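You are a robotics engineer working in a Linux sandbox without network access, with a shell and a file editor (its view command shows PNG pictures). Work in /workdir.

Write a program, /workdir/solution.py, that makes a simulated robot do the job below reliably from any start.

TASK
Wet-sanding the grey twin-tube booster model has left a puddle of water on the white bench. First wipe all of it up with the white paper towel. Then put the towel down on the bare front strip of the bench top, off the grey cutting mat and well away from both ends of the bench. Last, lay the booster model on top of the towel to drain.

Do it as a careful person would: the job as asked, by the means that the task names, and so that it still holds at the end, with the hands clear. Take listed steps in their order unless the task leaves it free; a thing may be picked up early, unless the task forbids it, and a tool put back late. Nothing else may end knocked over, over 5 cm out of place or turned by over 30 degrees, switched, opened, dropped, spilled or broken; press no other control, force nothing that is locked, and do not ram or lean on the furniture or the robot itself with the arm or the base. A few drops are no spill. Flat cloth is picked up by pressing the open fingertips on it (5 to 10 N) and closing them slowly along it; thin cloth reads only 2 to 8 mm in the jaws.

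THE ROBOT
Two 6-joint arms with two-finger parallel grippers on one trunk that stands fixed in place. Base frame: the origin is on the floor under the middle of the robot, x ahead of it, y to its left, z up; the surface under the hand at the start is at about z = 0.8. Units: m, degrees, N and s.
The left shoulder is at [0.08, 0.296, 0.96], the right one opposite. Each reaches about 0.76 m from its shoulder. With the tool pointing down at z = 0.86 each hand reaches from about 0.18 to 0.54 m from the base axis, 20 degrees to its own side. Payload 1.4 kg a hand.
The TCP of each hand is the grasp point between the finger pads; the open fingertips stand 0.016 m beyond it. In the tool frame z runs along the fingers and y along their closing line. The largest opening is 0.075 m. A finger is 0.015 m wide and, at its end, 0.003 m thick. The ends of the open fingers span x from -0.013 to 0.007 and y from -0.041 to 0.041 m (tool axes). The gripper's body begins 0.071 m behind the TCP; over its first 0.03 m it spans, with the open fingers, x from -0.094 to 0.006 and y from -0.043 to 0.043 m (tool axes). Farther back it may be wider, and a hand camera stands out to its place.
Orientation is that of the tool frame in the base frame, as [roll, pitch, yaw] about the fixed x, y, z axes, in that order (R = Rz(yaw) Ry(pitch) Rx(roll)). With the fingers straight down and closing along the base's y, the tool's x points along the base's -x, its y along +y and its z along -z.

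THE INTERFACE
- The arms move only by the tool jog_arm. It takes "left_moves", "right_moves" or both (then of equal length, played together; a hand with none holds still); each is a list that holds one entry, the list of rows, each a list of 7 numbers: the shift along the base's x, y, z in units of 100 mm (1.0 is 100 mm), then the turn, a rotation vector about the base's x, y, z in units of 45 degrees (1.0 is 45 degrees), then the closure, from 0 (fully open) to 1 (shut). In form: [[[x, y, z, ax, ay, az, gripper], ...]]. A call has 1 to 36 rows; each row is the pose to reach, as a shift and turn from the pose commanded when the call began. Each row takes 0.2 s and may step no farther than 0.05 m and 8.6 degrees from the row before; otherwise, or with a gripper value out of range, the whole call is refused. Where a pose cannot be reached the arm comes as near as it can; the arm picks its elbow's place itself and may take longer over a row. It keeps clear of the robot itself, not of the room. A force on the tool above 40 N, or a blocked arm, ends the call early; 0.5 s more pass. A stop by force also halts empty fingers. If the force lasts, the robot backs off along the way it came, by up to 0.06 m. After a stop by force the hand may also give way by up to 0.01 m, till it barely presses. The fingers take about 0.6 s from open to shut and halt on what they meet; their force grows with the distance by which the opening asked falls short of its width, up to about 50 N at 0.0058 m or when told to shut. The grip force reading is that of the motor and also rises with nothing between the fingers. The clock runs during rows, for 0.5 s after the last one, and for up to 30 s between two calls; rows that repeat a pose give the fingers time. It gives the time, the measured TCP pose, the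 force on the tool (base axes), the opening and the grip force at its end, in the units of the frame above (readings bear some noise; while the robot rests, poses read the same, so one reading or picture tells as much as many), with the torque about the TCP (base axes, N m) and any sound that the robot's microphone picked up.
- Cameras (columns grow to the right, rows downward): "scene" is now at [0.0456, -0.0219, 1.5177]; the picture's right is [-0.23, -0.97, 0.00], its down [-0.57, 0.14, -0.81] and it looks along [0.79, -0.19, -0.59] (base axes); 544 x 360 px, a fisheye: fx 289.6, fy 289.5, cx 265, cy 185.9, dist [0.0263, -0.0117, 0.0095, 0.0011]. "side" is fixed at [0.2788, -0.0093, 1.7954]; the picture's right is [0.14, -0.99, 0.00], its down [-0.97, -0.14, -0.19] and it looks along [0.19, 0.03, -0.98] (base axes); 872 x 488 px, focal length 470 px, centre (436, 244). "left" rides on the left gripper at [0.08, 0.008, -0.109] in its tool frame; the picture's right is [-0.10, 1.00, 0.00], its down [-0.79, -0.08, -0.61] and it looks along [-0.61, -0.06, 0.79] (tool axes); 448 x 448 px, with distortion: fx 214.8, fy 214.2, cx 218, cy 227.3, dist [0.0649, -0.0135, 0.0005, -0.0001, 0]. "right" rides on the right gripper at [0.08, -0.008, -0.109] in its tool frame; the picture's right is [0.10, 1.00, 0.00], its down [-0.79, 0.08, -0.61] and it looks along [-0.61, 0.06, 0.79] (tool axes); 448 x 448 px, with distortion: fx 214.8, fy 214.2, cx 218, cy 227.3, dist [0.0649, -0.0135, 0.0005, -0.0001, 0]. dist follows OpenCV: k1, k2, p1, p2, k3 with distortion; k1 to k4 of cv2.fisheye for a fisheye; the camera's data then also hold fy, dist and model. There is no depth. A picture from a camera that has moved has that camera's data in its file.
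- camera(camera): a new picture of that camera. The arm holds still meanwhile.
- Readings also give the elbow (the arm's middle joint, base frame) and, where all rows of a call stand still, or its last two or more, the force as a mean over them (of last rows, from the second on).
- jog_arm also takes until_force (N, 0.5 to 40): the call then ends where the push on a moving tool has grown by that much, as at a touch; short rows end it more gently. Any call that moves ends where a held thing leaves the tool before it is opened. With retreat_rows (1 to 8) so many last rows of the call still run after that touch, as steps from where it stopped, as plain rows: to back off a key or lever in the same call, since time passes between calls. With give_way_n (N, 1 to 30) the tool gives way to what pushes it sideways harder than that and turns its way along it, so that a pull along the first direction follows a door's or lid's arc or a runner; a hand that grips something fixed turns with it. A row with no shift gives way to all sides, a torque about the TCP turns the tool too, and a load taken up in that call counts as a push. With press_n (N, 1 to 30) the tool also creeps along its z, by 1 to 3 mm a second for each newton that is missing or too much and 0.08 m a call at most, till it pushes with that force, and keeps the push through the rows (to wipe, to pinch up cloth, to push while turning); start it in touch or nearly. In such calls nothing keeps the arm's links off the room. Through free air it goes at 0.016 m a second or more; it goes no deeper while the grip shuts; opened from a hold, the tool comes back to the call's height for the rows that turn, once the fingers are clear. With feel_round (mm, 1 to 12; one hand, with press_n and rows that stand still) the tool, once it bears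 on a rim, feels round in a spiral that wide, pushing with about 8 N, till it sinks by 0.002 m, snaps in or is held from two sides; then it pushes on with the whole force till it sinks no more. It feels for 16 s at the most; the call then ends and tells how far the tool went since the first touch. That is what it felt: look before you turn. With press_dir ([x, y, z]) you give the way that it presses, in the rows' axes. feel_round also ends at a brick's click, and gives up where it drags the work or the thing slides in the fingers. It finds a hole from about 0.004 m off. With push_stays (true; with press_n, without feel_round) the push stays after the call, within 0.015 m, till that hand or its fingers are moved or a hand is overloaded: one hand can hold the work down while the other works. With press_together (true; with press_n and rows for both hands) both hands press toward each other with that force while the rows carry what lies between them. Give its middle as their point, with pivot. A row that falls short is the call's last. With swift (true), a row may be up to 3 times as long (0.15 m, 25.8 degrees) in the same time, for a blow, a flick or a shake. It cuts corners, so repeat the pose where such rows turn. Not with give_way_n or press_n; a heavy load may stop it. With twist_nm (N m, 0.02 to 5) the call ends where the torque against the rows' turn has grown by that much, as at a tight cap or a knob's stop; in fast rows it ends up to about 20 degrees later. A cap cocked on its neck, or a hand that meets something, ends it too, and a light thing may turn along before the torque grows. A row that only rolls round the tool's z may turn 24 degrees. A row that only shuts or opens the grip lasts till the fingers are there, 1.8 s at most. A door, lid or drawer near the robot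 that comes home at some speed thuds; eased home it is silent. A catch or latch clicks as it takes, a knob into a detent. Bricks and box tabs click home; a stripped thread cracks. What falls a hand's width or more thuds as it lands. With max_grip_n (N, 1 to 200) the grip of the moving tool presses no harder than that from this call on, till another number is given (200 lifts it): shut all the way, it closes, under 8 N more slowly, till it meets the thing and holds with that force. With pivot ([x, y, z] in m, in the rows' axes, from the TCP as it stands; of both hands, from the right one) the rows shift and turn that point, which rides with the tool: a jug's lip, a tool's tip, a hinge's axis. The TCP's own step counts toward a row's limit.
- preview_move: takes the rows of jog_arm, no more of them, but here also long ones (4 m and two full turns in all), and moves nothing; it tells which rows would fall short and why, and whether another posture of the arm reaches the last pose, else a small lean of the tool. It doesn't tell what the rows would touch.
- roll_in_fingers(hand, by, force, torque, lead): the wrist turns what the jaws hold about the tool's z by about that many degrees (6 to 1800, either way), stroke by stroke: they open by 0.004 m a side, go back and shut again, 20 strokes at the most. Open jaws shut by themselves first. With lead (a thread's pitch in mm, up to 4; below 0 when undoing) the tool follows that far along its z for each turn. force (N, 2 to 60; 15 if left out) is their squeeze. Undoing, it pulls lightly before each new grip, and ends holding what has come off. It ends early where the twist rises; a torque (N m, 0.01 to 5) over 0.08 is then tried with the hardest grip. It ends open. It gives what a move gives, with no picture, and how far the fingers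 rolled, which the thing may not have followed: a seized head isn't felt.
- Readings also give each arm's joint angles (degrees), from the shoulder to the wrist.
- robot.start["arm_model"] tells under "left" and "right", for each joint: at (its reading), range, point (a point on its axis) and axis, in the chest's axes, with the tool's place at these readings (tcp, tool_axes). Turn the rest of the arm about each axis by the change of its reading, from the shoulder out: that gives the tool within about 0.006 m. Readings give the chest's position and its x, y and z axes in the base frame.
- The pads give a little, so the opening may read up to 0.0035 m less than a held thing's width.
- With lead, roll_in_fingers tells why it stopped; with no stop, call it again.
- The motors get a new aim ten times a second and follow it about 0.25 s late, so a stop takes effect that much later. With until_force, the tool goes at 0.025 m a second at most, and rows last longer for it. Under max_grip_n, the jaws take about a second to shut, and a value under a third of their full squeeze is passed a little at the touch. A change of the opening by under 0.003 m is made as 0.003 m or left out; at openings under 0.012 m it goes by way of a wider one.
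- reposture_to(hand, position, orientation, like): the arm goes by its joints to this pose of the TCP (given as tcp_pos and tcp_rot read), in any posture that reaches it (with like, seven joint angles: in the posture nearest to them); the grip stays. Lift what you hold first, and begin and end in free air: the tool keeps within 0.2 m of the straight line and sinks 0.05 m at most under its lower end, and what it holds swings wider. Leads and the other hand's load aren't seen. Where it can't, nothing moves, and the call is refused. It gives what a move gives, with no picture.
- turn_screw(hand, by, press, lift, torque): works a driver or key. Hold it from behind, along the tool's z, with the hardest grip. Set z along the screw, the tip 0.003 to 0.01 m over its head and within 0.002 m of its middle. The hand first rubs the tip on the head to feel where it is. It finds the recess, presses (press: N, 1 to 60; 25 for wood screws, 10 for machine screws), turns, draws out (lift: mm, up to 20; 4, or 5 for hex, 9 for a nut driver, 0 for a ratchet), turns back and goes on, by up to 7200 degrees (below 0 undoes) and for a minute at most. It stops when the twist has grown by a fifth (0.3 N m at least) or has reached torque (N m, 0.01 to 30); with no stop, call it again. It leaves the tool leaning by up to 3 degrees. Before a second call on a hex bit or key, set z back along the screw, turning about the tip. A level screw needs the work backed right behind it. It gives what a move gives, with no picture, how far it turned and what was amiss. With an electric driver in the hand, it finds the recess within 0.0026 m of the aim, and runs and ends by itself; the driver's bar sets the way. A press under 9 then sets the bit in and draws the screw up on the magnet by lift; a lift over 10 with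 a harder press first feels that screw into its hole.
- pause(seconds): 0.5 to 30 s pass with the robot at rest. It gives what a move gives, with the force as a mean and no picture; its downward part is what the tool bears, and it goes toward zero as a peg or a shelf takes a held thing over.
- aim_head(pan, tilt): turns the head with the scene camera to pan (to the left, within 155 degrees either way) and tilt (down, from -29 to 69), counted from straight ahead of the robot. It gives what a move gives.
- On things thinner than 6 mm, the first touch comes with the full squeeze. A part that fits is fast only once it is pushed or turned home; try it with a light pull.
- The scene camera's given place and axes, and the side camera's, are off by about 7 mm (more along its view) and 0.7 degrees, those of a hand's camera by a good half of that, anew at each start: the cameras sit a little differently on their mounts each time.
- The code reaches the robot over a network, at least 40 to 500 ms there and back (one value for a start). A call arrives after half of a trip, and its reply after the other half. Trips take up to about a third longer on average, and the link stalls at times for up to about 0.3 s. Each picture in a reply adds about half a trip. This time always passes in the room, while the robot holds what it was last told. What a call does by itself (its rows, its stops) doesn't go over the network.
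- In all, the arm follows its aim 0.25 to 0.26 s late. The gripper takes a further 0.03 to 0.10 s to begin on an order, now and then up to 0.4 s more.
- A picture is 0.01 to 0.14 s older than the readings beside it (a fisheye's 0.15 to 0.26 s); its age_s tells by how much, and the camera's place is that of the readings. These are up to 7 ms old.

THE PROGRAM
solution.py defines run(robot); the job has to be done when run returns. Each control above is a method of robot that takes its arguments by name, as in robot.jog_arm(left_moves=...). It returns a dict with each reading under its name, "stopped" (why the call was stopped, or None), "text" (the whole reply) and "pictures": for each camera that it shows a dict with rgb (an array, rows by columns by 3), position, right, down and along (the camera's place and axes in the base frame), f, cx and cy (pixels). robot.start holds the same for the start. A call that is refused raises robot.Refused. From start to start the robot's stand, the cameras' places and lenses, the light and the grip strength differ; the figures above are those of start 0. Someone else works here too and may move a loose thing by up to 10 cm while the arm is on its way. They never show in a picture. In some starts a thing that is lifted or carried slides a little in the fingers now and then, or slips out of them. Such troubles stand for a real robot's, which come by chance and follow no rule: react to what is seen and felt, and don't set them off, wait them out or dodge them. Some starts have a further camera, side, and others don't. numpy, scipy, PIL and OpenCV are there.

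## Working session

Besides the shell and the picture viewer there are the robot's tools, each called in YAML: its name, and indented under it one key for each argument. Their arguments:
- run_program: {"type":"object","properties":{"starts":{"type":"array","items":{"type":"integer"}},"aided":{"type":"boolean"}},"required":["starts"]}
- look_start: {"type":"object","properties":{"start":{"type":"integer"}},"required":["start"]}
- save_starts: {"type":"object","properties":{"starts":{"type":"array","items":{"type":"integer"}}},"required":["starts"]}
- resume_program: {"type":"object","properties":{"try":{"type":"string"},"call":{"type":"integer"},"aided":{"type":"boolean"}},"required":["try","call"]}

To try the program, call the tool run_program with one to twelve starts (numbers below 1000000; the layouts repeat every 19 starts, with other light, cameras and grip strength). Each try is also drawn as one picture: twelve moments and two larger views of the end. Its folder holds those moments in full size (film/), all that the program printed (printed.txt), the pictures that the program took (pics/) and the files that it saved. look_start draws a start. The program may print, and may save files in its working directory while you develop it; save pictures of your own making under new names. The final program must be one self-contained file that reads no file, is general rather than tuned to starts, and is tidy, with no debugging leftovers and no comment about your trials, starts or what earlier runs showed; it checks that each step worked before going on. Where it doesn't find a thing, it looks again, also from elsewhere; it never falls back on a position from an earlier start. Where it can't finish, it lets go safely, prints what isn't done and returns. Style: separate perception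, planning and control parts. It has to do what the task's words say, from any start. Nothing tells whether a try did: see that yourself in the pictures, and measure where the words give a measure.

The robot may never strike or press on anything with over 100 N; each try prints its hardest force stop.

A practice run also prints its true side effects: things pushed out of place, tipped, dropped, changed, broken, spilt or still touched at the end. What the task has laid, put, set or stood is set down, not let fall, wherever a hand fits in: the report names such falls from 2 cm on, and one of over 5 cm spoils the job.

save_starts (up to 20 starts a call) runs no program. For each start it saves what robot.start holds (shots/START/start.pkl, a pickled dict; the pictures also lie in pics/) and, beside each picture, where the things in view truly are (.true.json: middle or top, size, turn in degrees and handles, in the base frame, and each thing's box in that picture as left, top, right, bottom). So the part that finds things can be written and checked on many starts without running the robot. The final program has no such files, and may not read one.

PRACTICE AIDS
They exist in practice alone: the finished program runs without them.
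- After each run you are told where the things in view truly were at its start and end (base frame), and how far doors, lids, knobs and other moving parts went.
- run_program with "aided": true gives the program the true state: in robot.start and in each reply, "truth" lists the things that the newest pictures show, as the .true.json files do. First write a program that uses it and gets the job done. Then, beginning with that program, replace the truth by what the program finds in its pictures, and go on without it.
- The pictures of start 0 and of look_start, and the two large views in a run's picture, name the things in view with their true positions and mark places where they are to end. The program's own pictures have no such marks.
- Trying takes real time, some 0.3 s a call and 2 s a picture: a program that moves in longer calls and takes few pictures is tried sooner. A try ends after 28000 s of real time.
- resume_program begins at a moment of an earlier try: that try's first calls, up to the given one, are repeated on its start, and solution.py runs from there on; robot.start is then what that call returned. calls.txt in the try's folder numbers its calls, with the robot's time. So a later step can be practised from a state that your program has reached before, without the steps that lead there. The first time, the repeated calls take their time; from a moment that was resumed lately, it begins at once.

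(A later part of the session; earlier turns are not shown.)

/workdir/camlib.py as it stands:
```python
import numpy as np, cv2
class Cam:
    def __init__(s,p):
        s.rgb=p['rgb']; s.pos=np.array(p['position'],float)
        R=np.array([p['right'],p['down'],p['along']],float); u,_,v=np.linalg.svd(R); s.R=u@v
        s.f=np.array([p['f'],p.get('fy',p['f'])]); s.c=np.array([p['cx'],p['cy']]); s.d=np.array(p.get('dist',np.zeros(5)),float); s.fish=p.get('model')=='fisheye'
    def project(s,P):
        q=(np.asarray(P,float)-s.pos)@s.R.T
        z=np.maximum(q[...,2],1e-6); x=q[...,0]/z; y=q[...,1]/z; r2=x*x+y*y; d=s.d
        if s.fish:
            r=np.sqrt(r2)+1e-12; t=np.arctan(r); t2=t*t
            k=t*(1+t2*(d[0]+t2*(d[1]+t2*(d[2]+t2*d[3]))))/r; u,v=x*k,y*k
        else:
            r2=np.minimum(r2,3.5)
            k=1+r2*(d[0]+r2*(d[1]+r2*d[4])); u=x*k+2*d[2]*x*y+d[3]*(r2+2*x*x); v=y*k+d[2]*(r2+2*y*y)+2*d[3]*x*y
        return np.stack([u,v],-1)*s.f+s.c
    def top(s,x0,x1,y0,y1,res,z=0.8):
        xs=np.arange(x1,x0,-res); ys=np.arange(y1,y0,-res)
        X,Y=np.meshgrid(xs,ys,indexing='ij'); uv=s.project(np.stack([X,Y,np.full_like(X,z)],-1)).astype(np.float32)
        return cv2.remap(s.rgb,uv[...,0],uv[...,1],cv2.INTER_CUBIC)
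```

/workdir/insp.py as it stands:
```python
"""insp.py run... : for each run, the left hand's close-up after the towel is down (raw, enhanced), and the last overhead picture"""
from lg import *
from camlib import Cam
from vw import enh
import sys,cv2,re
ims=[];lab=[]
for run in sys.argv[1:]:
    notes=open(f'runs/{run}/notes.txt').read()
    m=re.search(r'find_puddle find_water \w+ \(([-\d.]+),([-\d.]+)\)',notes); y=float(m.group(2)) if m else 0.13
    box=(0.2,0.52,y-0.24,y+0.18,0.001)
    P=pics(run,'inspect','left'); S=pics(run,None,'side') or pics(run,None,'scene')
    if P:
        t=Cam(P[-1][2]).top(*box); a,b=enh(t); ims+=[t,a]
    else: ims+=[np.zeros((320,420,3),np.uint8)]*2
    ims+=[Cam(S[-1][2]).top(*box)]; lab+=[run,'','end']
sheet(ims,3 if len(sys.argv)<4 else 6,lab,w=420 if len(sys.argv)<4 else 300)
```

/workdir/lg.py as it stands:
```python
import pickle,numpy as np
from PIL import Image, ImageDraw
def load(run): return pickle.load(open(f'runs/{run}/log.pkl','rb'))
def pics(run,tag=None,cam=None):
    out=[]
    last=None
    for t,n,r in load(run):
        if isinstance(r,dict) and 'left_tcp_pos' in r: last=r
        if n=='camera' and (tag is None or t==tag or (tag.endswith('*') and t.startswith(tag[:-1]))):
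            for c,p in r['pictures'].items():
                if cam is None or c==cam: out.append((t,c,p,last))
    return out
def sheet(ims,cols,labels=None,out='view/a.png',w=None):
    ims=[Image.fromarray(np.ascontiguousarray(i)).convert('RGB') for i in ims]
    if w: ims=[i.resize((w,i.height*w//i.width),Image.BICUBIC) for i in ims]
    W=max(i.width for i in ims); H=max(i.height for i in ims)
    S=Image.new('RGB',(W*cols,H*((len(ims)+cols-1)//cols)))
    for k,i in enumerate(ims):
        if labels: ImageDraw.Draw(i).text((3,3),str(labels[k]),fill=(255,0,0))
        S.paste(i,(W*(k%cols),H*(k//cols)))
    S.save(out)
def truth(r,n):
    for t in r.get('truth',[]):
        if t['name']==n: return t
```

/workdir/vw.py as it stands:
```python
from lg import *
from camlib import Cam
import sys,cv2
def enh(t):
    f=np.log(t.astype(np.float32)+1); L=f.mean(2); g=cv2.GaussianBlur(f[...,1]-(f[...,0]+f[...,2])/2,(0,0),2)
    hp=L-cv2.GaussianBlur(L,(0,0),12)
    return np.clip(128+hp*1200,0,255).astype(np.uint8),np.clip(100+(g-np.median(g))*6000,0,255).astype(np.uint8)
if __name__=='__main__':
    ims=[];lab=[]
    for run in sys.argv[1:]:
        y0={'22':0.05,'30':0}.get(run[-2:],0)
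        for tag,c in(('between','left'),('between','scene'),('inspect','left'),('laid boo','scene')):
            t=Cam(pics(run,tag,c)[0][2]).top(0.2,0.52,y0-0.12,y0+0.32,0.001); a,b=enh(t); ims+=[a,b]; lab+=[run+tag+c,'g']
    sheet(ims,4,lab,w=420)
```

run_program:
  starts: [200,201,202,203,204,205,206,207,208,209,210,211]

```text
start 200: the program ran to its end; ended at 148 s after 82 calls; force stops 0; side effects: none; picture: runs/048_start200/film.png
truly, at the start (base frame, m): paper towel middle [0.61, -0.16, 0.802], its own corners [[0.475, -0.246, 0.803], [0.754, -0.229, 0.803], [0.745, -0.074, 0.802], [0.466, -0.091, 0.803]], 100% lying open; bench front top [0.345, -0.05, 0.8], turned -90.0 degrees; twin booster model middle [0.603, 0.046, 0.818], turned -126.0 degrees; unpainted model wing middle [0.55, 0.375, 0.802], turned -95.0 degrees; black clamp handle middle [0.625, 0.305, 0.807], turned to -0.0 degrees (shut 0.0, open 40.0); curled sandpaper middle [0.66, 0.023, 0.804], its own corners [[0.66, 0.052, 0.802], [0.634, 0.012, 0.802], [0.661, -0.006, 0.802], [0.687, 0.035, 0.802]], 100% lying open; spring clamp middle [0.637, 0.317, 0.807], turned -52.0 degrees; cutting mat middle [0.672, 0.001, 0.801], turned -90.0 degrees; flat sandpaper middle [0.656, 0.301, 0.8], its own corners [[0.629, 0.316, 0.8], [0.651, 0.271, 0.8], [0.682, 0.286, 0.8], [0.66, 0.331, 0.8]], 100% lying open; stirring stick middle [0.515, 0.47, 0.801], turned -87.0 degrees; display base middle [0.58, -0.325, 0.81], turned -90.0 degrees
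truly, at the end (base frame, m): paper towel middle [0.313, 0.017, 0.801], its own corners [[0.371, -0.113, 0.8], [0.371, 0.152, 0.801], [0.262, 0.137, 0.8], [0.267, -0.104, 0.813]], 57% lying open; bench front top [0.345, -0.05, 0.8], turned -90.0 degrees; twin booster model middle [0.319, 0.021, 0.817], turned -90.0 degrees; stirring stick middle [0.515, 0.47, 0.801], turned -87.0 degrees; unpainted model wing middle [0.55, 0.375, 0.802], turned -95.0 degrees; paint shaker plug middle [0.35, 0.803, 0.88], turned 0.0 degrees; paint shaker cord middle [0.466, 0.704, 0.807]; coarse sanding stick middle [0.575, 0.52, 0.804], turned -93.0 degrees; wide brush middle [0.593, -0.417, 0.804], turned 1.0 degrees; display base middle [0.58, -0.325, 0.81], turned -90.0 degrees; round brush middle [0.601, -0.444, 0.804], turned 4.0 degrees; booth fan switch middle [0.604, -0.536, 0.831], turned to -13.0 degrees (shut -13.0, open 13.0); shaker switch middle [0.598, 0.566, 0.832], turned to -13.0 degrees (shut -13.0, open 13.0); fine brush middle [0.61, -0.477, 0.804], turned 7.0 degrees; reflector lamp plug middle [0.465, 0.803, 0.88], turned 0.0 degrees; vice jaw middle [0.282, -0.84, 0.85], slid to 0.0 (shut 0.0, open 0.08)
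truly, parts that move: black clamp handle turns from 0 (shut) to 40 (open) degrees: -0 at the start, -0 to -0 on the way, -0 at the end; booth fan switch turns from -13 (shut) to 13 (open) degrees: -13 at the start, -13 to -13 on the way, -13 at the end; shaker switch turns from -13 (shut) to 13 (open) degrees: -13 at the start, -13 to -13 on the way, -13 at the end; booth light switch turns from -13 (shut) to 13 (open) degrees: -13 at the start, -13 to -13 on the way, -13 at the end; vice jaw slides from 0 (shut) to 80 (open) mm: 0 at the start, 0 to 0 on the way, 0 at the end; vice screw bar turns from 0 (shut) to 200 (open) degrees: 0 at the start, 0 to 0 on the way, 0 at the end
Done.
{} cuts 0 real 823

start 201: the program ran to its end; ended at 145 s after 81 calls; force stops 0; side effects: none; picture: runs/048_start201/film.png
truly, at the start (base frame, m): paper towel middle [0.61, -0.11, 0.802], its own corners [[0.475, -0.196, 0.803], [0.754, -0.179, 0.803], [0.745, -0.024, 0.802], [0.466, -0.041, 0.803]], 100% lying open; bench front top [0.345, 0.0, 0.8], turned -90.0 degrees; twin booster model middle [0.603, 0.096, 0.818], turned -126.0 degrees; display base middle [0.58, -0.275, 0.81], turned -90.0 degrees; unpainted model wing middle [0.55, 0.425, 0.802], turned -95.0 degrees; curled sandpaper middle [0.66, 0.073, 0.804], its own corners [[0.66, 0.102, 0.802], [0.634, 0.062, 0.802], [0.661, 0.044, 0.802], [0.687, 0.085, 0.802]], 100% lying open; black clamp handle middle [0.625, 0.355, 0.807], turned to -0.0 degrees (shut 0.0, open 40.0); cutting mat middle [0.672, 0.051, 0.801], turned -90.0 degrees; spring clamp middle [0.637, 0.367, 0.807], turned -52.0 degrees
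truly, at the end (base frame, m): paper towel middle [0.311, 0.067, 0.801], its own corners [[0.369, -0.062, 0.805], [0.37, 0.194, 0.816], [0.262, 0.187, 0.8], [0.268, -0.052, 0.8]], 55% lying open; bench front top [0.345, 0.0, 0.8], turned -90.0 degrees; twin booster model middle [0.313, 0.065, 0.817], turned -91.0 degrees; stirring stick middle [0.515, 0.52, 0.801], turned -87.0 degrees; unpainted model wing middle [0.55, 0.425, 0.802], turned -95.0 degrees; vice jaw middle [0.282, -0.79, 0.85], slid to 0.0 (shut 0.0, open 0.08); vice screw bar middle [0.195, -0.79, 0.846], turned to 0.0 degrees (shut 0.0, open 200.0); booth fan switch middle [0.604, -0.486, 0.831], turned to -13.0 degrees (shut -13.0, open 13.0); booth light switch middle [0.604, -0.514, 0.831], turned to -13.0 degrees (shut -13.0, open 13.0); coarse sanding stick middle [0.575, 0.57, 0.804], turned -93.0 degrees; round brush middle [0.601, -0.394, 0.804], turned 4.0 degrees; fine brush middle [0.61, -0.427, 0.804], turned 7.0 degrees; wide brush middle [0.593, -0.367, 0.804], turned 1.0 degrees; display base middle [0.58, -0.275, 0.81], turned -90.0 degrees; paint shaker cord middle [0.466, 0.754, 0.807]; shaker switch middle [0.598, 0.616, 0.832], turned to -13.0 degrees (shut -13.0, open 13.0)
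truly, parts that move: black clamp handle turns from 0 (shut) to 40 (open) degrees: -0 at the start, -0 to -0 on the way, -0 at the end; vice jaw slides from 0 (shut) to 80 (open) mm: 0 at the start, 0 to 0 on the way, 0 at the end; vice screw bar turns from 0 (shut) to 200 (open) degrees: 0 at the start, 0 to 0 on the way, 0 at the end; booth fan switch turns from -13 (shut) to 13 (open) degrees: -13 at the start, -13 to -13 on the way, -13 at the end; booth light switch turns from -13 (shut) to 13 (open) degrees: -13 at the start, -13 to -13 on the way, -13 at the end; shaker switch turns from -13 (shut) to 13 (open) degrees: -13 at the start, -13 to -13 on the way, -13 at the end
Done.
{} cuts 0 real 724

start 202: the program ran to its end; ended at 177 s after 87 calls; force stops 0; side effects: none; picture: runs/048_start202/film.png
truly, at the start (base frame, m): paper towel middle [0.61, -0.06, 0.802], its own corners [[0.475, -0.146, 0.803], [0.754, -0.129, 0.803], [0.745, 0.026, 0.802], [0.466, 0.009, 0.803]], 100% lying open; bench front top [0.345, 0.05, 0.8], turned -90.0 degrees; twin booster model middle [0.603, 0.146, 0.818], turned -126.0 degrees; display base middle [0.58, -0.225, 0.81], turned -90.0 degrees; curled sandpaper middle [0.66, 0.123, 0.804], its own corners [[0.66, 0.152, 0.802], [0.634, 0.112, 0.802], [0.661, 0.094, 0.802], [0.687, 0.135, 0.802]], 100% lying open; cutting mat middle [0.672, 0.101, 0.801], turned -90.0 degrees
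truly, at the end (base frame, m): paper towel middle [0.313, 0.117, 0.801], its own corners [[0.36, -0.013, 0.8], [0.376, 0.243, 0.81], [0.276, 0.251, 0.8], [0.273, -0.011, 0.803]], 53% lying open; bench front top [0.345, 0.05, 0.8], turned -90.0 degrees; twin booster model middle [0.317, 0.125, 0.817], turned -90.0 degrees; vice jaw middle [0.282, -0.74, 0.85], slid to 0.0 (shut 0.0, open 0.08); vice screw bar middle [0.195, -0.74, 0.846], turned to 0.0 degrees (shut 0.0, open 200.0); stirring stick middle [0.515, 0.57, 0.801], turned -87.0 degrees; unpainted model wing middle [0.55, 0.475, 0.802], turned -95.0 degrees; booth fan switch middle [0.604, -0.436, 0.831], turned to -13.0 degrees (shut -13.0, open 13.0); fine brush middle [0.61, -0.377, 0.804], turned 7.0 degrees; round brush middle [0.601, -0.344, 0.804], turned 4.0 degrees; coarse sanding stick middle [0.575, 0.62, 0.804], turned -93.0 degrees; wide brush middle [0.593, -0.317, 0.804], turned 1.0 degrees; black clamp handle middle [0.625, 0.405, 0.807], turned to -0.0 degrees (shut 0.0, open 40.0); shaker switch middle [0.598, 0.666, 0.832], turned to -13.0 degrees (shut -13.0, open 13.0); spring clamp middle [0.637, 0.417, 0.807], turned -52.0 degrees; display base middle [0.58, -0.225, 0.81], turned -90.0 degrees
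truly, parts that move: vice jaw slides from 0 (shut) to 80 (open) mm: 0 at the start, 0 to 0 on the way, 0 at the end; vice screw bar turns from 0 (shut) to 200 (open) degrees: 0 at the start, 0 to 0 on the way, 0 at the end; booth fan switch turns from -13 (shut) to 13 (open) degrees: -13 at the start, -13 to -13 on the way, -13 at the end; booth light switch turns from -13 (shut) to 13 (open) degrees: -13 at the start, -13 to -13 on the way, -13 at the end; black clamp handle turns from 0 (shut) to 40 (open) degrees: -0 at the start, -0 to -0 on the way, -0 at the end; shaker switch turns from -13 (shut) to 13 (open) degrees: -13 at the start, -13 to -13 on the way, -13 at the end
Done.
{} cuts 1 real 849

start 203: the program ran to its end; ended at 157 s after 82 calls; force stops 0; side effects: none; picture: runs/048_start203/film.png
truly, at the start (base frame, m): paper towel middle [0.61, -0.16, 0.802], its own corners [[0.475, -0.246, 0.803], [0.754, -0.229, 0.803], [0.745, -0.074, 0.802], [0.466, -0.091, 0.803]], 100% lying open; bench front top [0.345, -0.05, 0.8], turned -90.0 degrees; twin booster model middle [0.603, 0.046, 0.818], turned -126.0 degrees; display base middle [0.58, -0.325, 0.81], turned -90.0 degrees; unpainted model wing middle [0.55, 0.375, 0.802], turned -95.0 degrees; curled sandpaper middle [0.66, 0.023, 0.804], its own corners [[0.66, 0.052, 0.802], [0.634, 0.012, 0.802], [0.661, -0.006, 0.802], [0.687, 0.035, 0.802]], 100% lying open; black clamp handle middle [0.625, 0.305, 0.807], turned to -0.0 degrees (shut 0.0, open 40.0); cutting mat middle [0.672, 0.001, 0.801], turned -90.0 degrees; spring clamp middle [0.637, 0.317, 0.807], turned -52.0 degrees; flat sandpaper middle [0.656, 0.301, 0.8], its own corners [[0.629,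 0.316, 0.8], [0.651, 0.271, 0.8], [0.682, 0.286, 0.8], [0.66, 0.331, 0.8]], 100% lying open; wide brush middle [0.593, -0.417, 0.804], turned 1.0 degrees
truly, at the end (base frame, m): paper towel middle [0.308, 0.015, 0.801], its own corners [[0.363, -0.113, 0.8], [0.372, 0.142, 0.803], [0.262, 0.139, 0.8], [0.26, -0.096, 0.806]], 54% lying open; bench front top [0.345, -0.05, 0.8], turned -90.0 degrees; twin booster model middle [0.315, 0.027, 0.817], turned -90.0 degrees; stirring stick middle [0.515, 0.47, 0.801], turned -87.0 degrees; unpainted model wing middle [0.55, 0.375, 0.802], turned -95.0 degrees; paint shaker plug middle [0.35, 0.803, 0.88], turned 0.0 degrees; coarse sanding stick middle [0.575, 0.52, 0.804], turned -93.0 degrees; paint shaker cord middle [0.466, 0.704, 0.807]; wide brush middle [0.593, -0.417, 0.804], turned 1.0 degrees; booth fan switch middle [0.604, -0.536, 0.831], turned to -13.0 degrees (shut -13.0, open 13.0); round brush middle [0.601, -0.444, 0.804], turned 4.0 degrees; display base middle [0.58, -0.325, 0.81], turned -90.0 degrees; fine brush middle [0.61, -0.477, 0.804], turned 7.0 degrees; black clamp handle middle [0.625, 0.305, 0.807], turned to -0.0 degrees (shut 0.0, open 40.0)
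truly, parts that move: black clamp handle turns from 0 (shut) to 40 (open) degrees: -0 at the start, -0 to -0 on the way, -0 at the end; booth fan switch turns from -13 (shut) to 13 (open) degrees: -13 at the start, -13 to -13 on the way, -13 at the end; booth light switch turns from -13 (shut) to 13 (open) degrees: -13 at the start, -13 to -13 on the way, -13 at the end; vice jaw slides from 0 (shut) to 80 (open) mm: 0 at the start, 0 to 0 on the way, 0 at the end; vice screw bar turns from 0 (shut) to 200 (open) degrees: 0 at the start, 0 to 0 on the way, 0 at the end; shaker switch turns from -13 (shut) to 13 (open) degrees: -13 at the start, -13 to -13 on the way, -13 at the end
Done.
{} cuts 0 real 793

start 204: the program ran to its end; ended at 176 s after 89 calls; force stops 0; side effects: none; picture: runs/048_start204/film.png
truly, at the start (base frame, m): paper towel middle [0.61, -0.11, 0.802], its own corners [[0.475, -0.196, 0.803], [0.754, -0.179, 0.803], [0.745, -0.024, 0.802], [0.466, -0.041, 0.803]], 100% lying open; bench front top [0.345, 0.0, 0.8], turned -90.0 degrees; twin booster model middle [0.603, 0.097, 0.818], turned -126.0 degrees; display base middle [0.58, -0.275, 0.81], turned -90.0 degrees
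truly, at the end (base frame, m): paper towel middle [0.294, 0.066, 0.801], its own corners [[0.314, -0.061, 0.8], [0.359, 0.187, 0.8], [0.251, 0.187, 0.8], [0.25, -0.051, 0.809]], 46% lying open; bench front top [0.345, 0.0, 0.8], turned -90.0 degrees; twin booster model middle [0.298, 0.082, 0.817], turned -92.0 degrees; stirring stick middle [0.515, 0.52, 0.801], turned -87.0 degrees; unpainted model wing middle [0.55, 0.425, 0.802], turned -95.0 degrees; vice jaw middle [0.282, -0.79, 0.85], slid to 0.0 (shut 0.0, open 0.08); booth fan switch middle [0.604, -0.486, 0.831], turned to -13.0 degrees (shut -13.0, open 13.0); coarse sanding stick middle [0.575, 0.57, 0.804], turned -93.0 degrees; round brush middle [0.601, -0.394, 0.804], turned 4.0 degrees; fine brush middle [0.61, -0.427, 0.804], turned 7.0 degrees; wide brush middle [0.593, -0.366, 0.804], turned 1.0 degrees; paint shaker cord middle [0.466, 0.754, 0.807]; display base middle [0.58, -0.275, 0.81], turned -90.0 degrees; paint shaker plug middle [0.35, 0.853, 0.88], turned 0.0 degrees; black clamp handle middle [0.625, 0.355, 0.807], turned to -0.0 degrees (shut 0.0, open 40.0); spring clamp middle [0.637, 0.367, 0.807], turned -52.0 degrees
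truly, parts that move: vice jaw slides from 0 (shut) to 80 (open) mm: 0 at the start, 0 to 0 on the way, 0 at the end; vice screw bar turns from 0 (shut) to 200 (open) degrees: 0 at the start, 0 to 0 on the way, 0 at the end; booth fan switch turns from -13 (shut) to 13 (open) degrees: -13 at the start, -13 to -13 on the way, -13 at the end; black clamp handle turns from 0 (shut) to 40 (open) degrees: -0 at the start, -0 to -0 on the way, -0 at the end; shaker switch turns from -13 (shut) to 13 (open) degrees: -13 at the start, -13 to -13 on the way, -13 at the end; booth light switch turns from -13 (shut) to 13 (open) degrees: -13 at the start, -13 to -13 on the way, -13 at the end
Done.
{} cuts 0 real 931

start 205: the program ran to its end; ended at 194 s after 91 calls; force stops 0; side effects: none; picture: runs/048_start205/film.png
truly, at the start (base frame, m): paper towel middle [0.61, -0.16, 0.802], its own corners [[0.475, -0.246, 0.803], [0.754, -0.229, 0.803], [0.745, -0.074, 0.802], [0.466, -0.091, 0.803]], 100% lying open; bench front top [0.345, -0.05, 0.8], turned -90.0 degrees; twin booster model middle [0.603, 0.046, 0.818], turned -126.0 degrees; display base middle [0.58, -0.325, 0.81], turned -90.0 degrees; unpainted model wing middle [0.55, 0.375, 0.802], turned -95.0 degrees; black clamp handle middle [0.625, 0.305, 0.807], turned to -0.0 degrees (shut 0.0, open 40.0); spring clamp middle [0.637, 0.317, 0.807], turned -52.0 degrees; curled sandpaper middle [0.66, 0.023, 0.804], its own corners [[0.66, 0.052, 0.802], [0.634, 0.012, 0.802], [0.661, -0.006, 0.802], [0.687, 0.035, 0.802]], 100% lying open; stirring stick middle [0.515, 0.47, 0.801], turned -87.0 degrees; wide brush middle [0.593, -0.417, 0.804], turned 1.0 degrees; cutting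 mat middle [0.672, 0.001, 0.801], turned -90.0 degrees
truly, at the end (base frame, m): paper towel middle [0.309, 0.018, 0.801], its own corners [[0.363, -0.117, 0.8], [0.353, 0.143, 0.817], [0.256, 0.14, 0.802], [0.272, -0.101, 0.809]], 51% lying open; bench front top [0.345, -0.05, 0.8], turned -90.0 degrees; twin booster model middle [0.309, 0.013, 0.817], turned -89.0 degrees; stirring stick middle [0.515, 0.47, 0.801], turned -87.0 degrees; unpainted model wing middle [0.55, 0.375, 0.802], turned -95.0 degrees; paint shaker plug middle [0.35, 0.803, 0.88], turned 0.0 degrees; paint shaker cord middle [0.466, 0.704, 0.807]; coarse sanding stick middle [0.575, 0.52, 0.804], turned -93.0 degrees; wide brush middle [0.593, -0.417, 0.804], turned 1.0 degrees; booth fan switch middle [0.604, -0.536, 0.831], turned to -13.0 degrees (shut -13.0, open 13.0); round brush middle [0.601, -0.444, 0.804], turned 4.0 degrees; display base middle [0.58, -0.325, 0.81], turned -90.0 degrees; fine brush middle [0.61, -0.477, 0.804], turned 7.0 degrees; booth light switch middle [0.604, -0.564, 0.831], turned to -13.0 degrees (shut -13.0, open 13.0); black clamp handle middle [0.625, 0.305, 0.807], turned to -0.0 degrees (shut 0.0, open 40.0)
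truly, parts that move: black clamp handle turns from 0 (shut) to 40 (open) degrees: -0 at the start, -0 to -0 on the way, -0 at the end; booth fan switch turns from -13 (shut) to 13 (open) degrees: -13 at the start, -13 to -13 on the way, -13 at the end; booth light switch turns from -13 (shut) to 13 (open) degrees: -13 at the start, -13 to -13 on the way, -13 at the end; vice jaw slides from 0 (shut) to 80 (open) mm: 0 at the start, 0 to 0 on the way, 0 at the end; vice screw bar turns from 0 (shut) to 200 (open) degrees: 0 at the start, 0 to 0 on the way, 0 at the end; shaker switch turns from -13 (shut) to 13 (open) degrees: -13 at the start, -13 to -13 on the way, -13 at the end
Done.
{} cuts 0 real 883

start 206: the program ran to its end; ended at 163 s after 88 calls; force stops 0; side effects: none; picture: runs/048_start206/film.png
truly, at the start (base frame, m): paper towel middle [0.61, -0.11, 0.802], its own corners [[0.475, -0.196, 0.803], [0.754, -0.179, 0.803], [0.745, -0.024, 0.802], [0.466, -0.041, 0.803]], 100% lying open; bench front top [0.345, 0.0, 0.8], turned -90.0 degrees; twin booster model middle [0.603, 0.096, 0.818], turned -126.0 degrees; unpainted model wing middle [0.55, 0.425, 0.802], turned -95.0 degrees; black clamp handle middle [0.625, 0.355, 0.807], turned to -0.0 degrees (shut 0.0, open 40.0); curled sandpaper middle [0.66, 0.073, 0.804], its own corners [[0.66, 0.102, 0.802], [0.634, 0.062, 0.802], [0.661, 0.044, 0.802], [0.687, 0.085, 0.802]], 100% lying open; display base middle [0.58, -0.275, 0.81], turned -90.0 degrees; spring clamp middle [0.637, 0.367, 0.807], turned -52.0 degrees; cutting mat middle [0.672, 0.051, 0.801], turned -90.0 degrees
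truly, at the end (base frame, m): paper towel middle [0.311, 0.074, 0.802], its own corners [[0.351, -0.058, 0.8], [0.346, 0.194, 0.801], [0.261, 0.193, 0.8], [0.256, -0.038, 0.803]], 52% lying open; bench front top [0.345, 0.0, 0.8], turned -90.0 degrees; twin booster model middle [0.317, 0.083, 0.817], turned -91.0 degrees; stirring stick middle [0.515, 0.52, 0.801], turned -87.0 degrees; unpainted model wing middle [0.55, 0.425, 0.802], turned -95.0 degrees; vice jaw middle [0.282, -0.79, 0.85], slid to 0.0 (shut 0.0, open 0.08); vice screw bar middle [0.195, -0.79, 0.846], turned to 0.0 degrees (shut 0.0, open 200.0); booth fan switch middle [0.604, -0.486, 0.831], turned to -13.0 degrees (shut -13.0, open 13.0); coarse sanding stick middle [0.575, 0.57, 0.804], turned -93.0 degrees; round brush middle [0.601, -0.394, 0.804], turned 4.0 degrees; fine brush middle [0.61, -0.427, 0.804], turned 7.0 degrees; wide brush middle [0.593, -0.367, 0.804], turned 1.0 degrees; display base middle [0.58, -0.275, 0.81], turned -90.0 degrees; paint shaker cord middle [0.466, 0.754, 0.807]; black clamp handle middle [0.625, 0.355, 0.807], turned to -0.0 degrees (shut 0.0, open 40.0); paint shaker plug middle [0.35, 0.853, 0.88], turned 0.0 degrees
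truly, parts that move: black clamp handle turns from 0 (shut) to 40 (open) degrees: -0 at the start, -0 to -0 on the way, -0 at the end; vice jaw slides from 0 (shut) to 80 (open) mm: 0 at the start, 0 to 0 on the way, 0 at the end; vice screw bar turns from 0 (shut) to 200 (open) degrees: 0 at the start, 0 to 0 on the way, 0 at the end; booth fan switch turns from -13 (shut) to 13 (open) degrees: -13 at the start, -13 to -13 on the way, -13 at the end; booth light switch turns from -13 (shut) to 13 (open) degrees: -13 at the start, -13 to -13 on the way, -13 at the end; shaker switch turns from -13 (shut) to 13 (open) degrees: -13 at the start, -13 to -13 on the way, -13 at the end
Done.
{} cuts 0 real 849

start 207: the program ran to its end; ended at 286 s after 150 calls; force stops 0; side effects: none; picture: runs/048_start207/film.png
truly, at the start (base frame, m): paper towel middle [0.61, -0.11, 0.802], its own corners [[0.475, -0.196, 0.803], [0.754, -0.179, 0.803], [0.745, -0.024, 0.802], [0.466, -0.041, 0.803]], 100% lying open; bench front top [0.345, 0.0, 0.8], turned -90.0 degrees; twin booster model middle [0.603, 0.097, 0.818], turned -126.0 degrees; unpainted model wing middle [0.55, 0.425, 0.802], turned -95.0 degrees; display base middle [0.58, -0.275, 0.81], turned -90.0 degrees; curled sandpaper middle [0.66, 0.073, 0.804], its own corners [[0.66, 0.102, 0.802], [0.634, 0.062, 0.802], [0.661, 0.045, 0.802], [0.687, 0.085, 0.802]], 100% lying open; black clamp handle middle [0.625, 0.355, 0.807], turned to -0.0 degrees (shut 0.0, open 40.0); cutting mat middle [0.672, 0.051, 0.801], turned -90.0 degrees; spring clamp middle [0.637, 0.367, 0.807], turned -52.0 degrees
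truly, at the end (base frame, m): paper towel middle [0.289, 0.054, 0.801], its own corners [[0.33, -0.061, 0.8], [0.353, 0.181, 0.8], [0.238, 0.174, 0.8], [0.248, -0.064, 0.819]], 50% lying open; bench front top [0.345, 0.0, 0.8], turned -90.0 degrees; twin booster model middle [0.297, 0.061, 0.817], turned -92.0 degrees; stirring stick middle [0.515, 0.52, 0.801], turned -87.0 degrees; unpainted model wing middle [0.55, 0.425, 0.802], turned -95.0 degrees; vice jaw middle [0.282, -0.79, 0.85], slid to 0.0 (shut 0.0, open 0.08); booth fan switch middle [0.604, -0.486, 0.831], turned to -13.0 degrees (shut -13.0, open 13.0); booth light switch middle [0.604, -0.514, 0.831], turned to -13.0 degrees (shut -13.0, open 13.0); coarse sanding stick middle [0.575, 0.57, 0.804], turned -93.0 degrees; round brush middle [0.601, -0.394, 0.804], turned 4.0 degrees; fine brush middle [0.61, -0.427, 0.804], turned 7.0 degrees; wide brush middle [0.593, -0.366, 0.804], turned 1.0 degrees; display base middle [0.58, -0.275, 0.81], turned -90.0 degrees; paint shaker cord middle [0.466, 0.754, 0.807]; paint shaker plug middle [0.35, 0.853, 0.88], turned 0.0 degrees; black clamp handle middle [0.625, 0.355, 0.807], turned to -0.0 degrees (shut 0.0, open 40.0)
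truly, parts that move: black clamp handle turns from 0 (shut) to 40 (open) degrees: -0 at the start, -0 to -0 on the way, -0 at the end; vice jaw slides from 0 (shut) to 80 (open) mm: 0 at the start, 0 to 0 on the way, 0 at the end; vice screw bar turns from 0 (shut) to 200 (open) degrees: 0 at the start, 0 to 0 on the way, 0 at the end; booth fan switch turns from -13 (shut) to 13 (open) degrees: -13 at the start, -13 to -13 on the way, -13 at the end; shaker switch turns from -13 (shut) to 13 (open) degrees: -13 at the start, -13 to -13 on the way, -13 at the end; booth light switch turns from -13 (shut) to 13 (open) degrees: -13 at the start, -13 to -13 on the way, -13 at the end
Done.
{'grasp': 3, 'set_down': 3, 'release': 3} cuts 2 real 1426

start 208: the program ran to its end; ended at 188 s after 82 calls; force stops 0; side effects: none; picture: runs/048_start208/film.png
truly, at the start (base frame, m): paper towel middle [0.61, -0.11, 0.802], its own corners [[0.475, -0.196, 0.803], [0.754, -0.179, 0.803], [0.745, -0.024, 0.802], [0.466, -0.041, 0.803]], 100% lying open; bench front top [0.345, 0.0, 0.8], turned -90.0 degrees; twin booster model middle [0.603, 0.096, 0.818], turned -126.0 degrees; unpainted model wing middle [0.55, 0.425, 0.802], turned -95.0 degrees; display base middle [0.58, -0.275, 0.81], turned -90.0 degrees; curled sandpaper middle [0.66, 0.073, 0.804], its own corners [[0.66, 0.102, 0.802], [0.634, 0.062, 0.802], [0.661, 0.044, 0.802], [0.687, 0.085, 0.802]], 100% lying open; black clamp handle middle [0.625, 0.355, 0.807], turned to -0.0 degrees (shut 0.0, open 40.0); spring clamp middle [0.637, 0.367, 0.807], turned -52.0 degrees; cutting mat middle [0.672, 0.051, 0.801], turned -90.0 degrees
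truly, at the end (base frame, m): paper towel middle [0.303, 0.063, 0.801], its own corners [[0.338, -0.072, 0.8], [0.362, 0.191, 0.809], [0.258, 0.185, 0.8], [0.259, -0.062, 0.801]], 52% lying open; bench front top [0.345, 0.0, 0.8], turned -90.0 degrees; twin booster model middle [0.311, 0.057, 0.817], turned -91.0 degrees; stirring stick middle [0.515, 0.52, 0.801], turned -87.0 degrees; unpainted model wing middle [0.55, 0.425, 0.802], turned -95.0 degrees; vice jaw middle [0.282, -0.79, 0.85], slid to 0.0 (shut 0.0, open 0.08); vice screw bar middle [0.195, -0.79, 0.846], turned to 0.0 degrees (shut 0.0, open 200.0); booth fan switch middle [0.604, -0.486, 0.831], turned to -13.0 degrees (shut -13.0, open 13.0); booth light switch middle [0.604, -0.514, 0.831], turned to -13.0 degrees (shut -13.0, open 13.0); coarse sanding stick middle [0.575, 0.57, 0.804], turned -93.0 degrees; round brush middle [0.601, -0.394, 0.804], turned 4.0 degrees; fine brush middle [0.61, -0.427, 0.804], turned 7.0 degrees; wide brush middle [0.593, -0.367, 0.804], turned 1.0 degrees; paint shaker cord middle [0.466, 0.754, 0.807]; display base middle [0.58, -0.275, 0.81], turned -90.0 degrees; paint shaker plug middle [0.35, 0.853, 0.88], turned 0.0 degrees
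truly, parts that move: black clamp handle turns from 0 (shut) to 40 (open) degrees: -0 at the start, -0 to -0 on the way, -0 at the end; vice jaw slides from 0 (shut) to 80 (open) mm: 0 at the start, 0 to 0 on the way, 0 at the end; vice screw bar turns from 0 (shut) to 200 (open) degrees: 0 at the start, 0 to 0 on the way, 0 at the end; booth fan switch turns from -13 (shut) to 13 (open) degrees: -13 at the start, -13 to -13 on the way, -13 at the end; booth light switch turns from -13 (shut) to 13 (open) degrees: -13 at the start, -13 to -13 on the way, -13 at the end; shaker switch turns from -13 (shut) to 13 (open) degrees: -13 at the start, -13 to -13 on the way, -13 at the end
Done.
{} cuts 0 real 872

start 209: the program ran to its end; ended at 156 s after 80 calls; force stops 0; side effects: none; picture: runs/048_start209/film.png
truly, at the start (base frame, m): paper towel middle [0.61, -0.06, 0.802], its own corners [[0.475, -0.146, 0.803], [0.754, -0.129, 0.803], [0.745, 0.026, 0.802], [0.466, 0.009, 0.803]], 100% lying open; bench front top [0.345, 0.05, 0.8], turned -90.0 degrees; twin booster model middle [0.603, 0.146, 0.818], turned -126.0 degrees; unpainted model wing middle [0.55, 0.475, 0.802], turned -95.0 degrees; curled sandpaper middle [0.66, 0.123, 0.804], its own corners [[0.66, 0.152, 0.802], [0.634, 0.112, 0.802], [0.661, 0.094, 0.802], [0.687, 0.135, 0.802]], 100% lying open; display base middle [0.58, -0.225, 0.81], turned -90.0 degrees; black clamp handle middle [0.625, 0.405, 0.807], turned to -0.0 degrees (shut 0.0, open 40.0); cutting mat middle [0.672, 0.101, 0.801], turned -90.0 degrees; spring clamp middle [0.637, 0.417, 0.807], turned -52.0 degrees; flat sandpaper middle [0.656, 0.401, 0.8], its own corners [[0.629, 0.416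, 0.8], [0.651, 0.371, 0.8], [0.682, 0.386, 0.8], [0.66, 0.431, 0.8]], 100% lying open; stirring stick middle [0.515, 0.57, 0.801], turned -87.0 degrees
truly, at the end (base frame, m): paper towel middle [0.32, 0.131, 0.801], its own corners [[0.355, 0.016, 0.8], [0.352, 0.259, 0.8], [0.262, 0.253, 0.8], [0.276, 0.006, 0.8]], 45% lying open; bench front top [0.345, 0.05, 0.8], turned -90.0 degrees; twin booster model middle [0.324, 0.145, 0.817], turned -87.0 degrees; vice jaw middle [0.282, -0.74, 0.85], slid to 0.0 (shut 0.0, open 0.08); vice screw bar middle [0.195, -0.74, 0.846], turned to 0.0 degrees (shut 0.0, open 200.0); stirring stick middle [0.515, 0.57, 0.801], turned -87.0 degrees; unpainted model wing middle [0.55, 0.475, 0.802], turned -95.0 degrees; booth fan switch middle [0.604, -0.436, 0.831], turned to -13.0 degrees (shut -13.0, open 13.0); fine brush middle [0.61, -0.377, 0.804], turned 7.0 degrees; round brush middle [0.601, -0.344, 0.804], turned 4.0 degrees; wide brush middle [0.593, -0.317, 0.804], turned 1.0 degrees; coarse sanding stick middle [0.575, 0.62, 0.804], turned -93.0 degrees; black clamp handle middle [0.625, 0.405, 0.807], turned to -0.0 degrees (shut 0.0, open 40.0); spring clamp middle [0.637, 0.417, 0.807], turned -52.0 degrees; display base middle [0.58, -0.225, 0.81], turned -90.0 degrees
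truly, parts that move: black clamp handle turns from 0 (shut) to 40 (open) degrees: -0 at the start, -0 to -0 on the way, -0 at the end; vice jaw slides from 0 (shut) to 80 (open) mm: 0 at the start, 0 to 0 on the way, 0 at the end; vice screw bar turns from 0 (shut) to 200 (open) degrees: 0 at the start, 0 to 0 on the way, 0 at the end; booth fan switch turns from -13 (shut) to 13 (open) degrees: -13 at the start, -13 to -13 on the way, -13 at the end; booth light switch turns from -13 (shut) to 13 (open) degrees: -13 at the start, -13 to -13 on the way, -13 at the end; shaker switch turns from -13 (shut) to 13 (open) degrees: -13 at the start, -13 to -13 on the way, -13 at the end
Done.
{} cuts 0 real 757

start 210: the program ran to its end; ended at 152 s after 81 calls; force stops 0; side effects: none; picture: runs/048_start210/film.png
truly, at the start (base frame, m): paper towel middle [0.61, -0.16, 0.802], its own corners [[0.475, -0.246, 0.803], [0.754, -0.229, 0.803], [0.745, -0.074, 0.802], [0.466, -0.091, 0.803]], 100% lying open; bench front top [0.345, -0.05, 0.8], turned -90.0 degrees; twin booster model middle [0.603, 0.046, 0.818], turned -126.0 degrees; display base middle [0.58, -0.325, 0.81], turned -90.0 degrees; unpainted model wing middle [0.55, 0.375, 0.802], turned -95.0 degrees; black clamp handle middle [0.625, 0.305, 0.807], turned to -0.0 degrees (shut 0.0, open 40.0); curled sandpaper middle [0.66, 0.023, 0.804], its own corners [[0.66, 0.052, 0.802], [0.634, 0.012, 0.802], [0.661, -0.006, 0.802], [0.687, 0.035, 0.802]], 100% lying open; cutting mat middle [0.672, 0.001, 0.801], turned -90.0 degrees; spring clamp middle [0.637, 0.317, 0.807], turned -52.0 degrees; flat sandpaper middle [0.656, 0.301, 0.8], its own corners [[0.629,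 0.316, 0.8], [0.651, 0.271, 0.8], [0.682, 0.286, 0.8], [0.66, 0.331, 0.8]], 100% lying open; stirring stick middle [0.515, 0.47, 0.801], turned -87.0 degrees
truly, at the end (base frame, m): paper towel middle [0.296, 0.015, 0.801], its own corners [[0.333, -0.113, 0.8], [0.361, 0.135, 0.804], [0.256, 0.117, 0.8], [0.24, -0.089, 0.807]], 48% lying open; bench front top [0.345, -0.05, 0.8], turned -90.0 degrees; twin booster model middle [0.306, 0.023, 0.817], turned -96.0 degrees; stirring stick middle [0.515, 0.47, 0.801], turned -87.0 degrees; unpainted model wing middle [0.55, 0.375, 0.802], turned -95.0 degrees; paint shaker plug middle [0.35, 0.803, 0.88], turned 0.0 degrees; coarse sanding stick middle [0.575, 0.52, 0.804], turned -93.0 degrees; paint shaker cord middle [0.466, 0.704, 0.807]; booth fan switch middle [0.604, -0.536, 0.831], turned to -13.0 degrees (shut -13.0, open 13.0); wide brush middle [0.593, -0.417, 0.804], turned 1.0 degrees; round brush middle [0.601, -0.444, 0.804], turned 4.0 degrees; shaker switch middle [0.598, 0.566, 0.832], turned to -13.0 degrees (shut -13.0, open 13.0); display base middle [0.58, -0.325, 0.81], turned -90.0 degrees; fine brush middle [0.61, -0.477, 0.804], turned 7.0 degrees; vice jaw middle [0.282, -0.84, 0.85], slid to 0.0 (shut 0.0, open 0.08); vice screw bar middle [0.195, -0.84, 0.846], turned to 0.0 degrees (shut 0.0, open 200.0)
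truly, parts that move: black clamp handle turns from 0 (shut) to 40 (open) degrees: -0 at the start, -0 to -0 on the way, -0 at the end; shaker switch turns from -13 (shut) to 13 (open) degrees: -13 at the start, -13 to -13 on the way, -13 at the end; vice jaw slides from 0 (shut) to 80 (open) mm: 0 at the start, 0 to 0 on the way, 0 at the end; vice screw bar turns from 0 (shut) to 200 (open) degrees: 0 at the start, 0 to 0 on the way, 0 at the end; booth light switch turns from -13 (shut) to 13 (open) degrees: -13 at the start, -13 to -13 on the way, -13 at the end; booth fan switch turns from -13 (shut) to 13 (open) degrees: -13 at the start, -13 to -13 on the way, -13 at the end
Done.
{} cuts 0 real 773

start 211: the program ran to its end; ended at 190 s after 90 calls; force stops 0; side effects: none; picture: runs/048_start211/film.png
truly, at the start (base frame, m): paper towel middle [0.61, -0.11, 0.802], its own corners [[0.475, -0.196, 0.803], [0.754, -0.179, 0.803], [0.745, -0.024, 0.802], [0.466, -0.041, 0.803]], 100% lying open; bench front top [0.345, 0.0, 0.8], turned -90.0 degrees; twin booster model middle [0.603, 0.097, 0.818], turned -126.0 degrees; curled sandpaper middle [0.66, 0.073, 0.804], its own corners [[0.66, 0.102, 0.802], [0.634, 0.062, 0.802], [0.661, 0.045, 0.802], [0.687, 0.085, 0.802]], 100% lying open; display base middle [0.58, -0.275, 0.81], turned -90.0 degrees; unpainted model wing middle [0.55, 0.425, 0.802], turned -95.0 degrees; cutting mat middle [0.672, 0.051, 0.801], turned -90.0 degrees; black clamp handle middle [0.625, 0.355, 0.807], turned to -0.0 degrees (shut 0.0, open 40.0); spring clamp middle [0.637, 0.367, 0.807], turned -52.0 degrees
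truly, at the end (base frame, m): paper towel middle [0.314, 0.074, 0.801], its own corners [[0.355, -0.056, 0.8], [0.358, 0.202, 0.8], [0.278, 0.207, 0.8], [0.275, -0.042, 0.809]], 53% lying open; bench front top [0.345, 0.0, 0.8], turned -90.0 degrees; twin booster model middle [0.313, 0.082, 0.817], turned -89.0 degrees; stirring stick middle [0.515, 0.52, 0.801], turned -87.0 degrees; unpainted model wing middle [0.55, 0.425, 0.802], turned -95.0 degrees; booth fan switch middle [0.604, -0.486, 0.831], turned to -13.0 degrees (shut -13.0, open 13.0); coarse sanding stick middle [0.575, 0.57, 0.804], turned -93.0 degrees; round brush middle [0.601, -0.394, 0.804], turned 4.0 degrees; fine brush middle [0.61, -0.427, 0.804], turned 7.0 degrees; wide brush middle [0.593, -0.366, 0.804], turned 1.0 degrees; display base middle [0.58, -0.275, 0.81], turned -90.0 degrees; paint shaker cord middle [0.466, 0.754, 0.807]; paint shaker plug middle [0.35, 0.853, 0.88], turned 0.0 degrees; black clamp handle middle [0.625, 0.355, 0.807], turned to -0.0 degrees (shut 0.0, open 40.0); spring clamp middle [0.637, 0.367, 0.807], turned -52.0 degrees
truly, parts that move: black clamp handle turns from 0 (shut) to 40 (open) degrees: -0 at the start, -0 to -0 on the way, -0 at the end; vice jaw slides from 0 (shut) to 80 (open) mm: 0 at the start, 0 to 0 on the way, 0 at the end; vice screw bar turns from 0 (shut) to 200 (open) degrees: 0 at the start, 0 to 0 on the way, 0 at the end; booth fan switch turns from -13 (shut) to 13 (open) degrees: -13 at the start, -13 to -13 on the way, -13 at the end; booth light switch turns from -13 (shut) to 13 (open) degrees: -13 at the start, -13 to -13 on the way, -13 at the end; shaker switch turns from -13 (shut) to 13 (open) degrees: -13 at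 the start, -13 to -13 on the way, -13 at the end
Done.
{} cuts 0 real 1045
```

```bash
cd /workdir && python insp.py $(ls runs | grep ^048); grep -h CUT runs/048*/notes.txt; grep -v find_moved runs/048_start207/notes.txt | sed -n '/put_towel_down/,$p'; grep -c find_drops runs/048*/notes.txt; grep -h miss runs/048*/notes.txt | awk '{print $5,$6}' | tr '\n' ';'
```

```text
56 132.3 put_towel_down CUT None ["right hand out of reach, approached as far as the arm can: row 1 (row 1: the arm can't take that pose from this posture; short by 0.0 m and 4.0 degrees)"]
102 217.7 set_down CUT stopped in row 8 (left hand): the held thing left the tool; the commanded pose is now the measured one []
121 244.3 set_down CUT stopped in row 5 (left hand): the held thing left the tool; the commanded pose is now the measured one []
82 190.6 put_towel_down find_laid_towel scene (0.304,0.086) a89 s0.017 [0.247 0.075]
82 190.6 put_towel_down find_laid_towel side (0.303,0.083) a87 s0.0197 [0.262 0.082]
82 190.6 put_towel_down find_water scene None
82 190.6 put_towel_down find_water side None
82 190.6 put_towel_down ->  True
82 190.6 put_towel_down shifts {'scene': array([12.,  3.,  0.]), 'side': array([4., 8., 0.])} towel (0.303,0.083) a87 s0.0197 [0.262 0.082]
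87 196.3 move_booster find_booster scene (0.620,0.114) a57 s0.925 [0.222 0.074]
87 196.3 move_booster find_booster side (0.609,0.107) a54 s1.01 [0.222 0.074]
91 202.7 grasp find_tubes hand (0.607,0.109) a52 s1.05 []
94 204.8 grasp find_tubes hand (0.610,0.110) a51 s1.05 []
97 208.2 grasp find_tubes hand (0.613,0.109) a50 s1.05 []
97 208.2 grasp miss 0.001 -0.0016
99 212.7 grasp ->  (0.613,0.109) a52 s1.05 []
102 217.7 set_down CUT stopped in row 8 (left hand): the held thing left the tool; the commanded pose is now the measured one []
103 218.6 set_down ->  False
106 226.2 release ->  None
108 226.2 move_booster find_booster scene (0.534,0.107) a65 s1 [0.222 0.074]
108 226.2 move_booster find_booster side (0.529,0.106) a65 s0.995 [0.222 0.074]
112 232.0 grasp find_tubes hand (0.527,0.112) a63 s1.07 []
115 234.1 grasp find_tubes hand (0.528,0.111) a62 s1.07 []
118 237.4 grasp find_tubes hand (0.531,0.110) a62 s1.05 []
118 237.4 grasp miss 0.0055 -0.0015
120 241.8 grasp ->  (0.531,0.110) a63 s1.07 []
121 244.3 set_down CUT stopped in row 5 (left hand): the held thing left the tool; the commanded pose is now the measured one []
123 245.4 set_down ->  False
126 253.3 release ->  None
128 253.3 move_booster find_booster scene (0.522,0.113) a63 s0.992 [0.222 0.074]
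128 253.3 move_booster find_booster side (0.516,0.111) a63 s0.993 [0.222 0.074]
132 259.2 grasp find_tubes hand (0.513,0.114) a61 s1.06 []
135 261.3 grasp find_tubes hand (0.516,0.115) a60 s1.06 []
138 264.8 grasp find_tubes hand (0.520,0.114) a62 s1.05 []
138 264.8 grasp miss 0.0069 -0.0011
140 269.2 grasp ->  (0.520,0.114) a61 s1.06 []
145 278.0 set_down ->  True
148 285.0 release ->  None
150 285.0 move_booster find_booster scene (0.307,0.071) a88 s0.975 [0.222 0.074]
150 285.0 move_booster find_booster side (0.306,0.075) a88 s0.983 [0.222 0.074]
150 285.0 move_booster ->  None
runs/048_start200/notes.txt:2
runs/048_start201/notes.txt:2
runs/048_start202/notes.txt:4
runs/048_start203/notes.txt:2
runs/048_start204/notes.txt:4
runs/048_start205/notes.txt:4
runs/048_start206/notes.txt:4
runs/048_start207/notes.txt:8
runs/048_start208/notes.txt:2
runs/048_start209/notes.txt:2
runs/048_start210/notes.txt:2
runs/048_start211/notes.txt:4
-0.0064 -0.0015;0.0025 0.0026;0.001 -0.0087;-0.0057 0.0032;-0.002 0.0018;-0.0012 -0.0007;-0.006 0.0071;0.001 -0.0016;0.0055 -0.0015;0.0069 -0.0011;0.0022 -0.001;-0.0013 0.007;-0.0038 0.0032;-0.0043 0.0;
```

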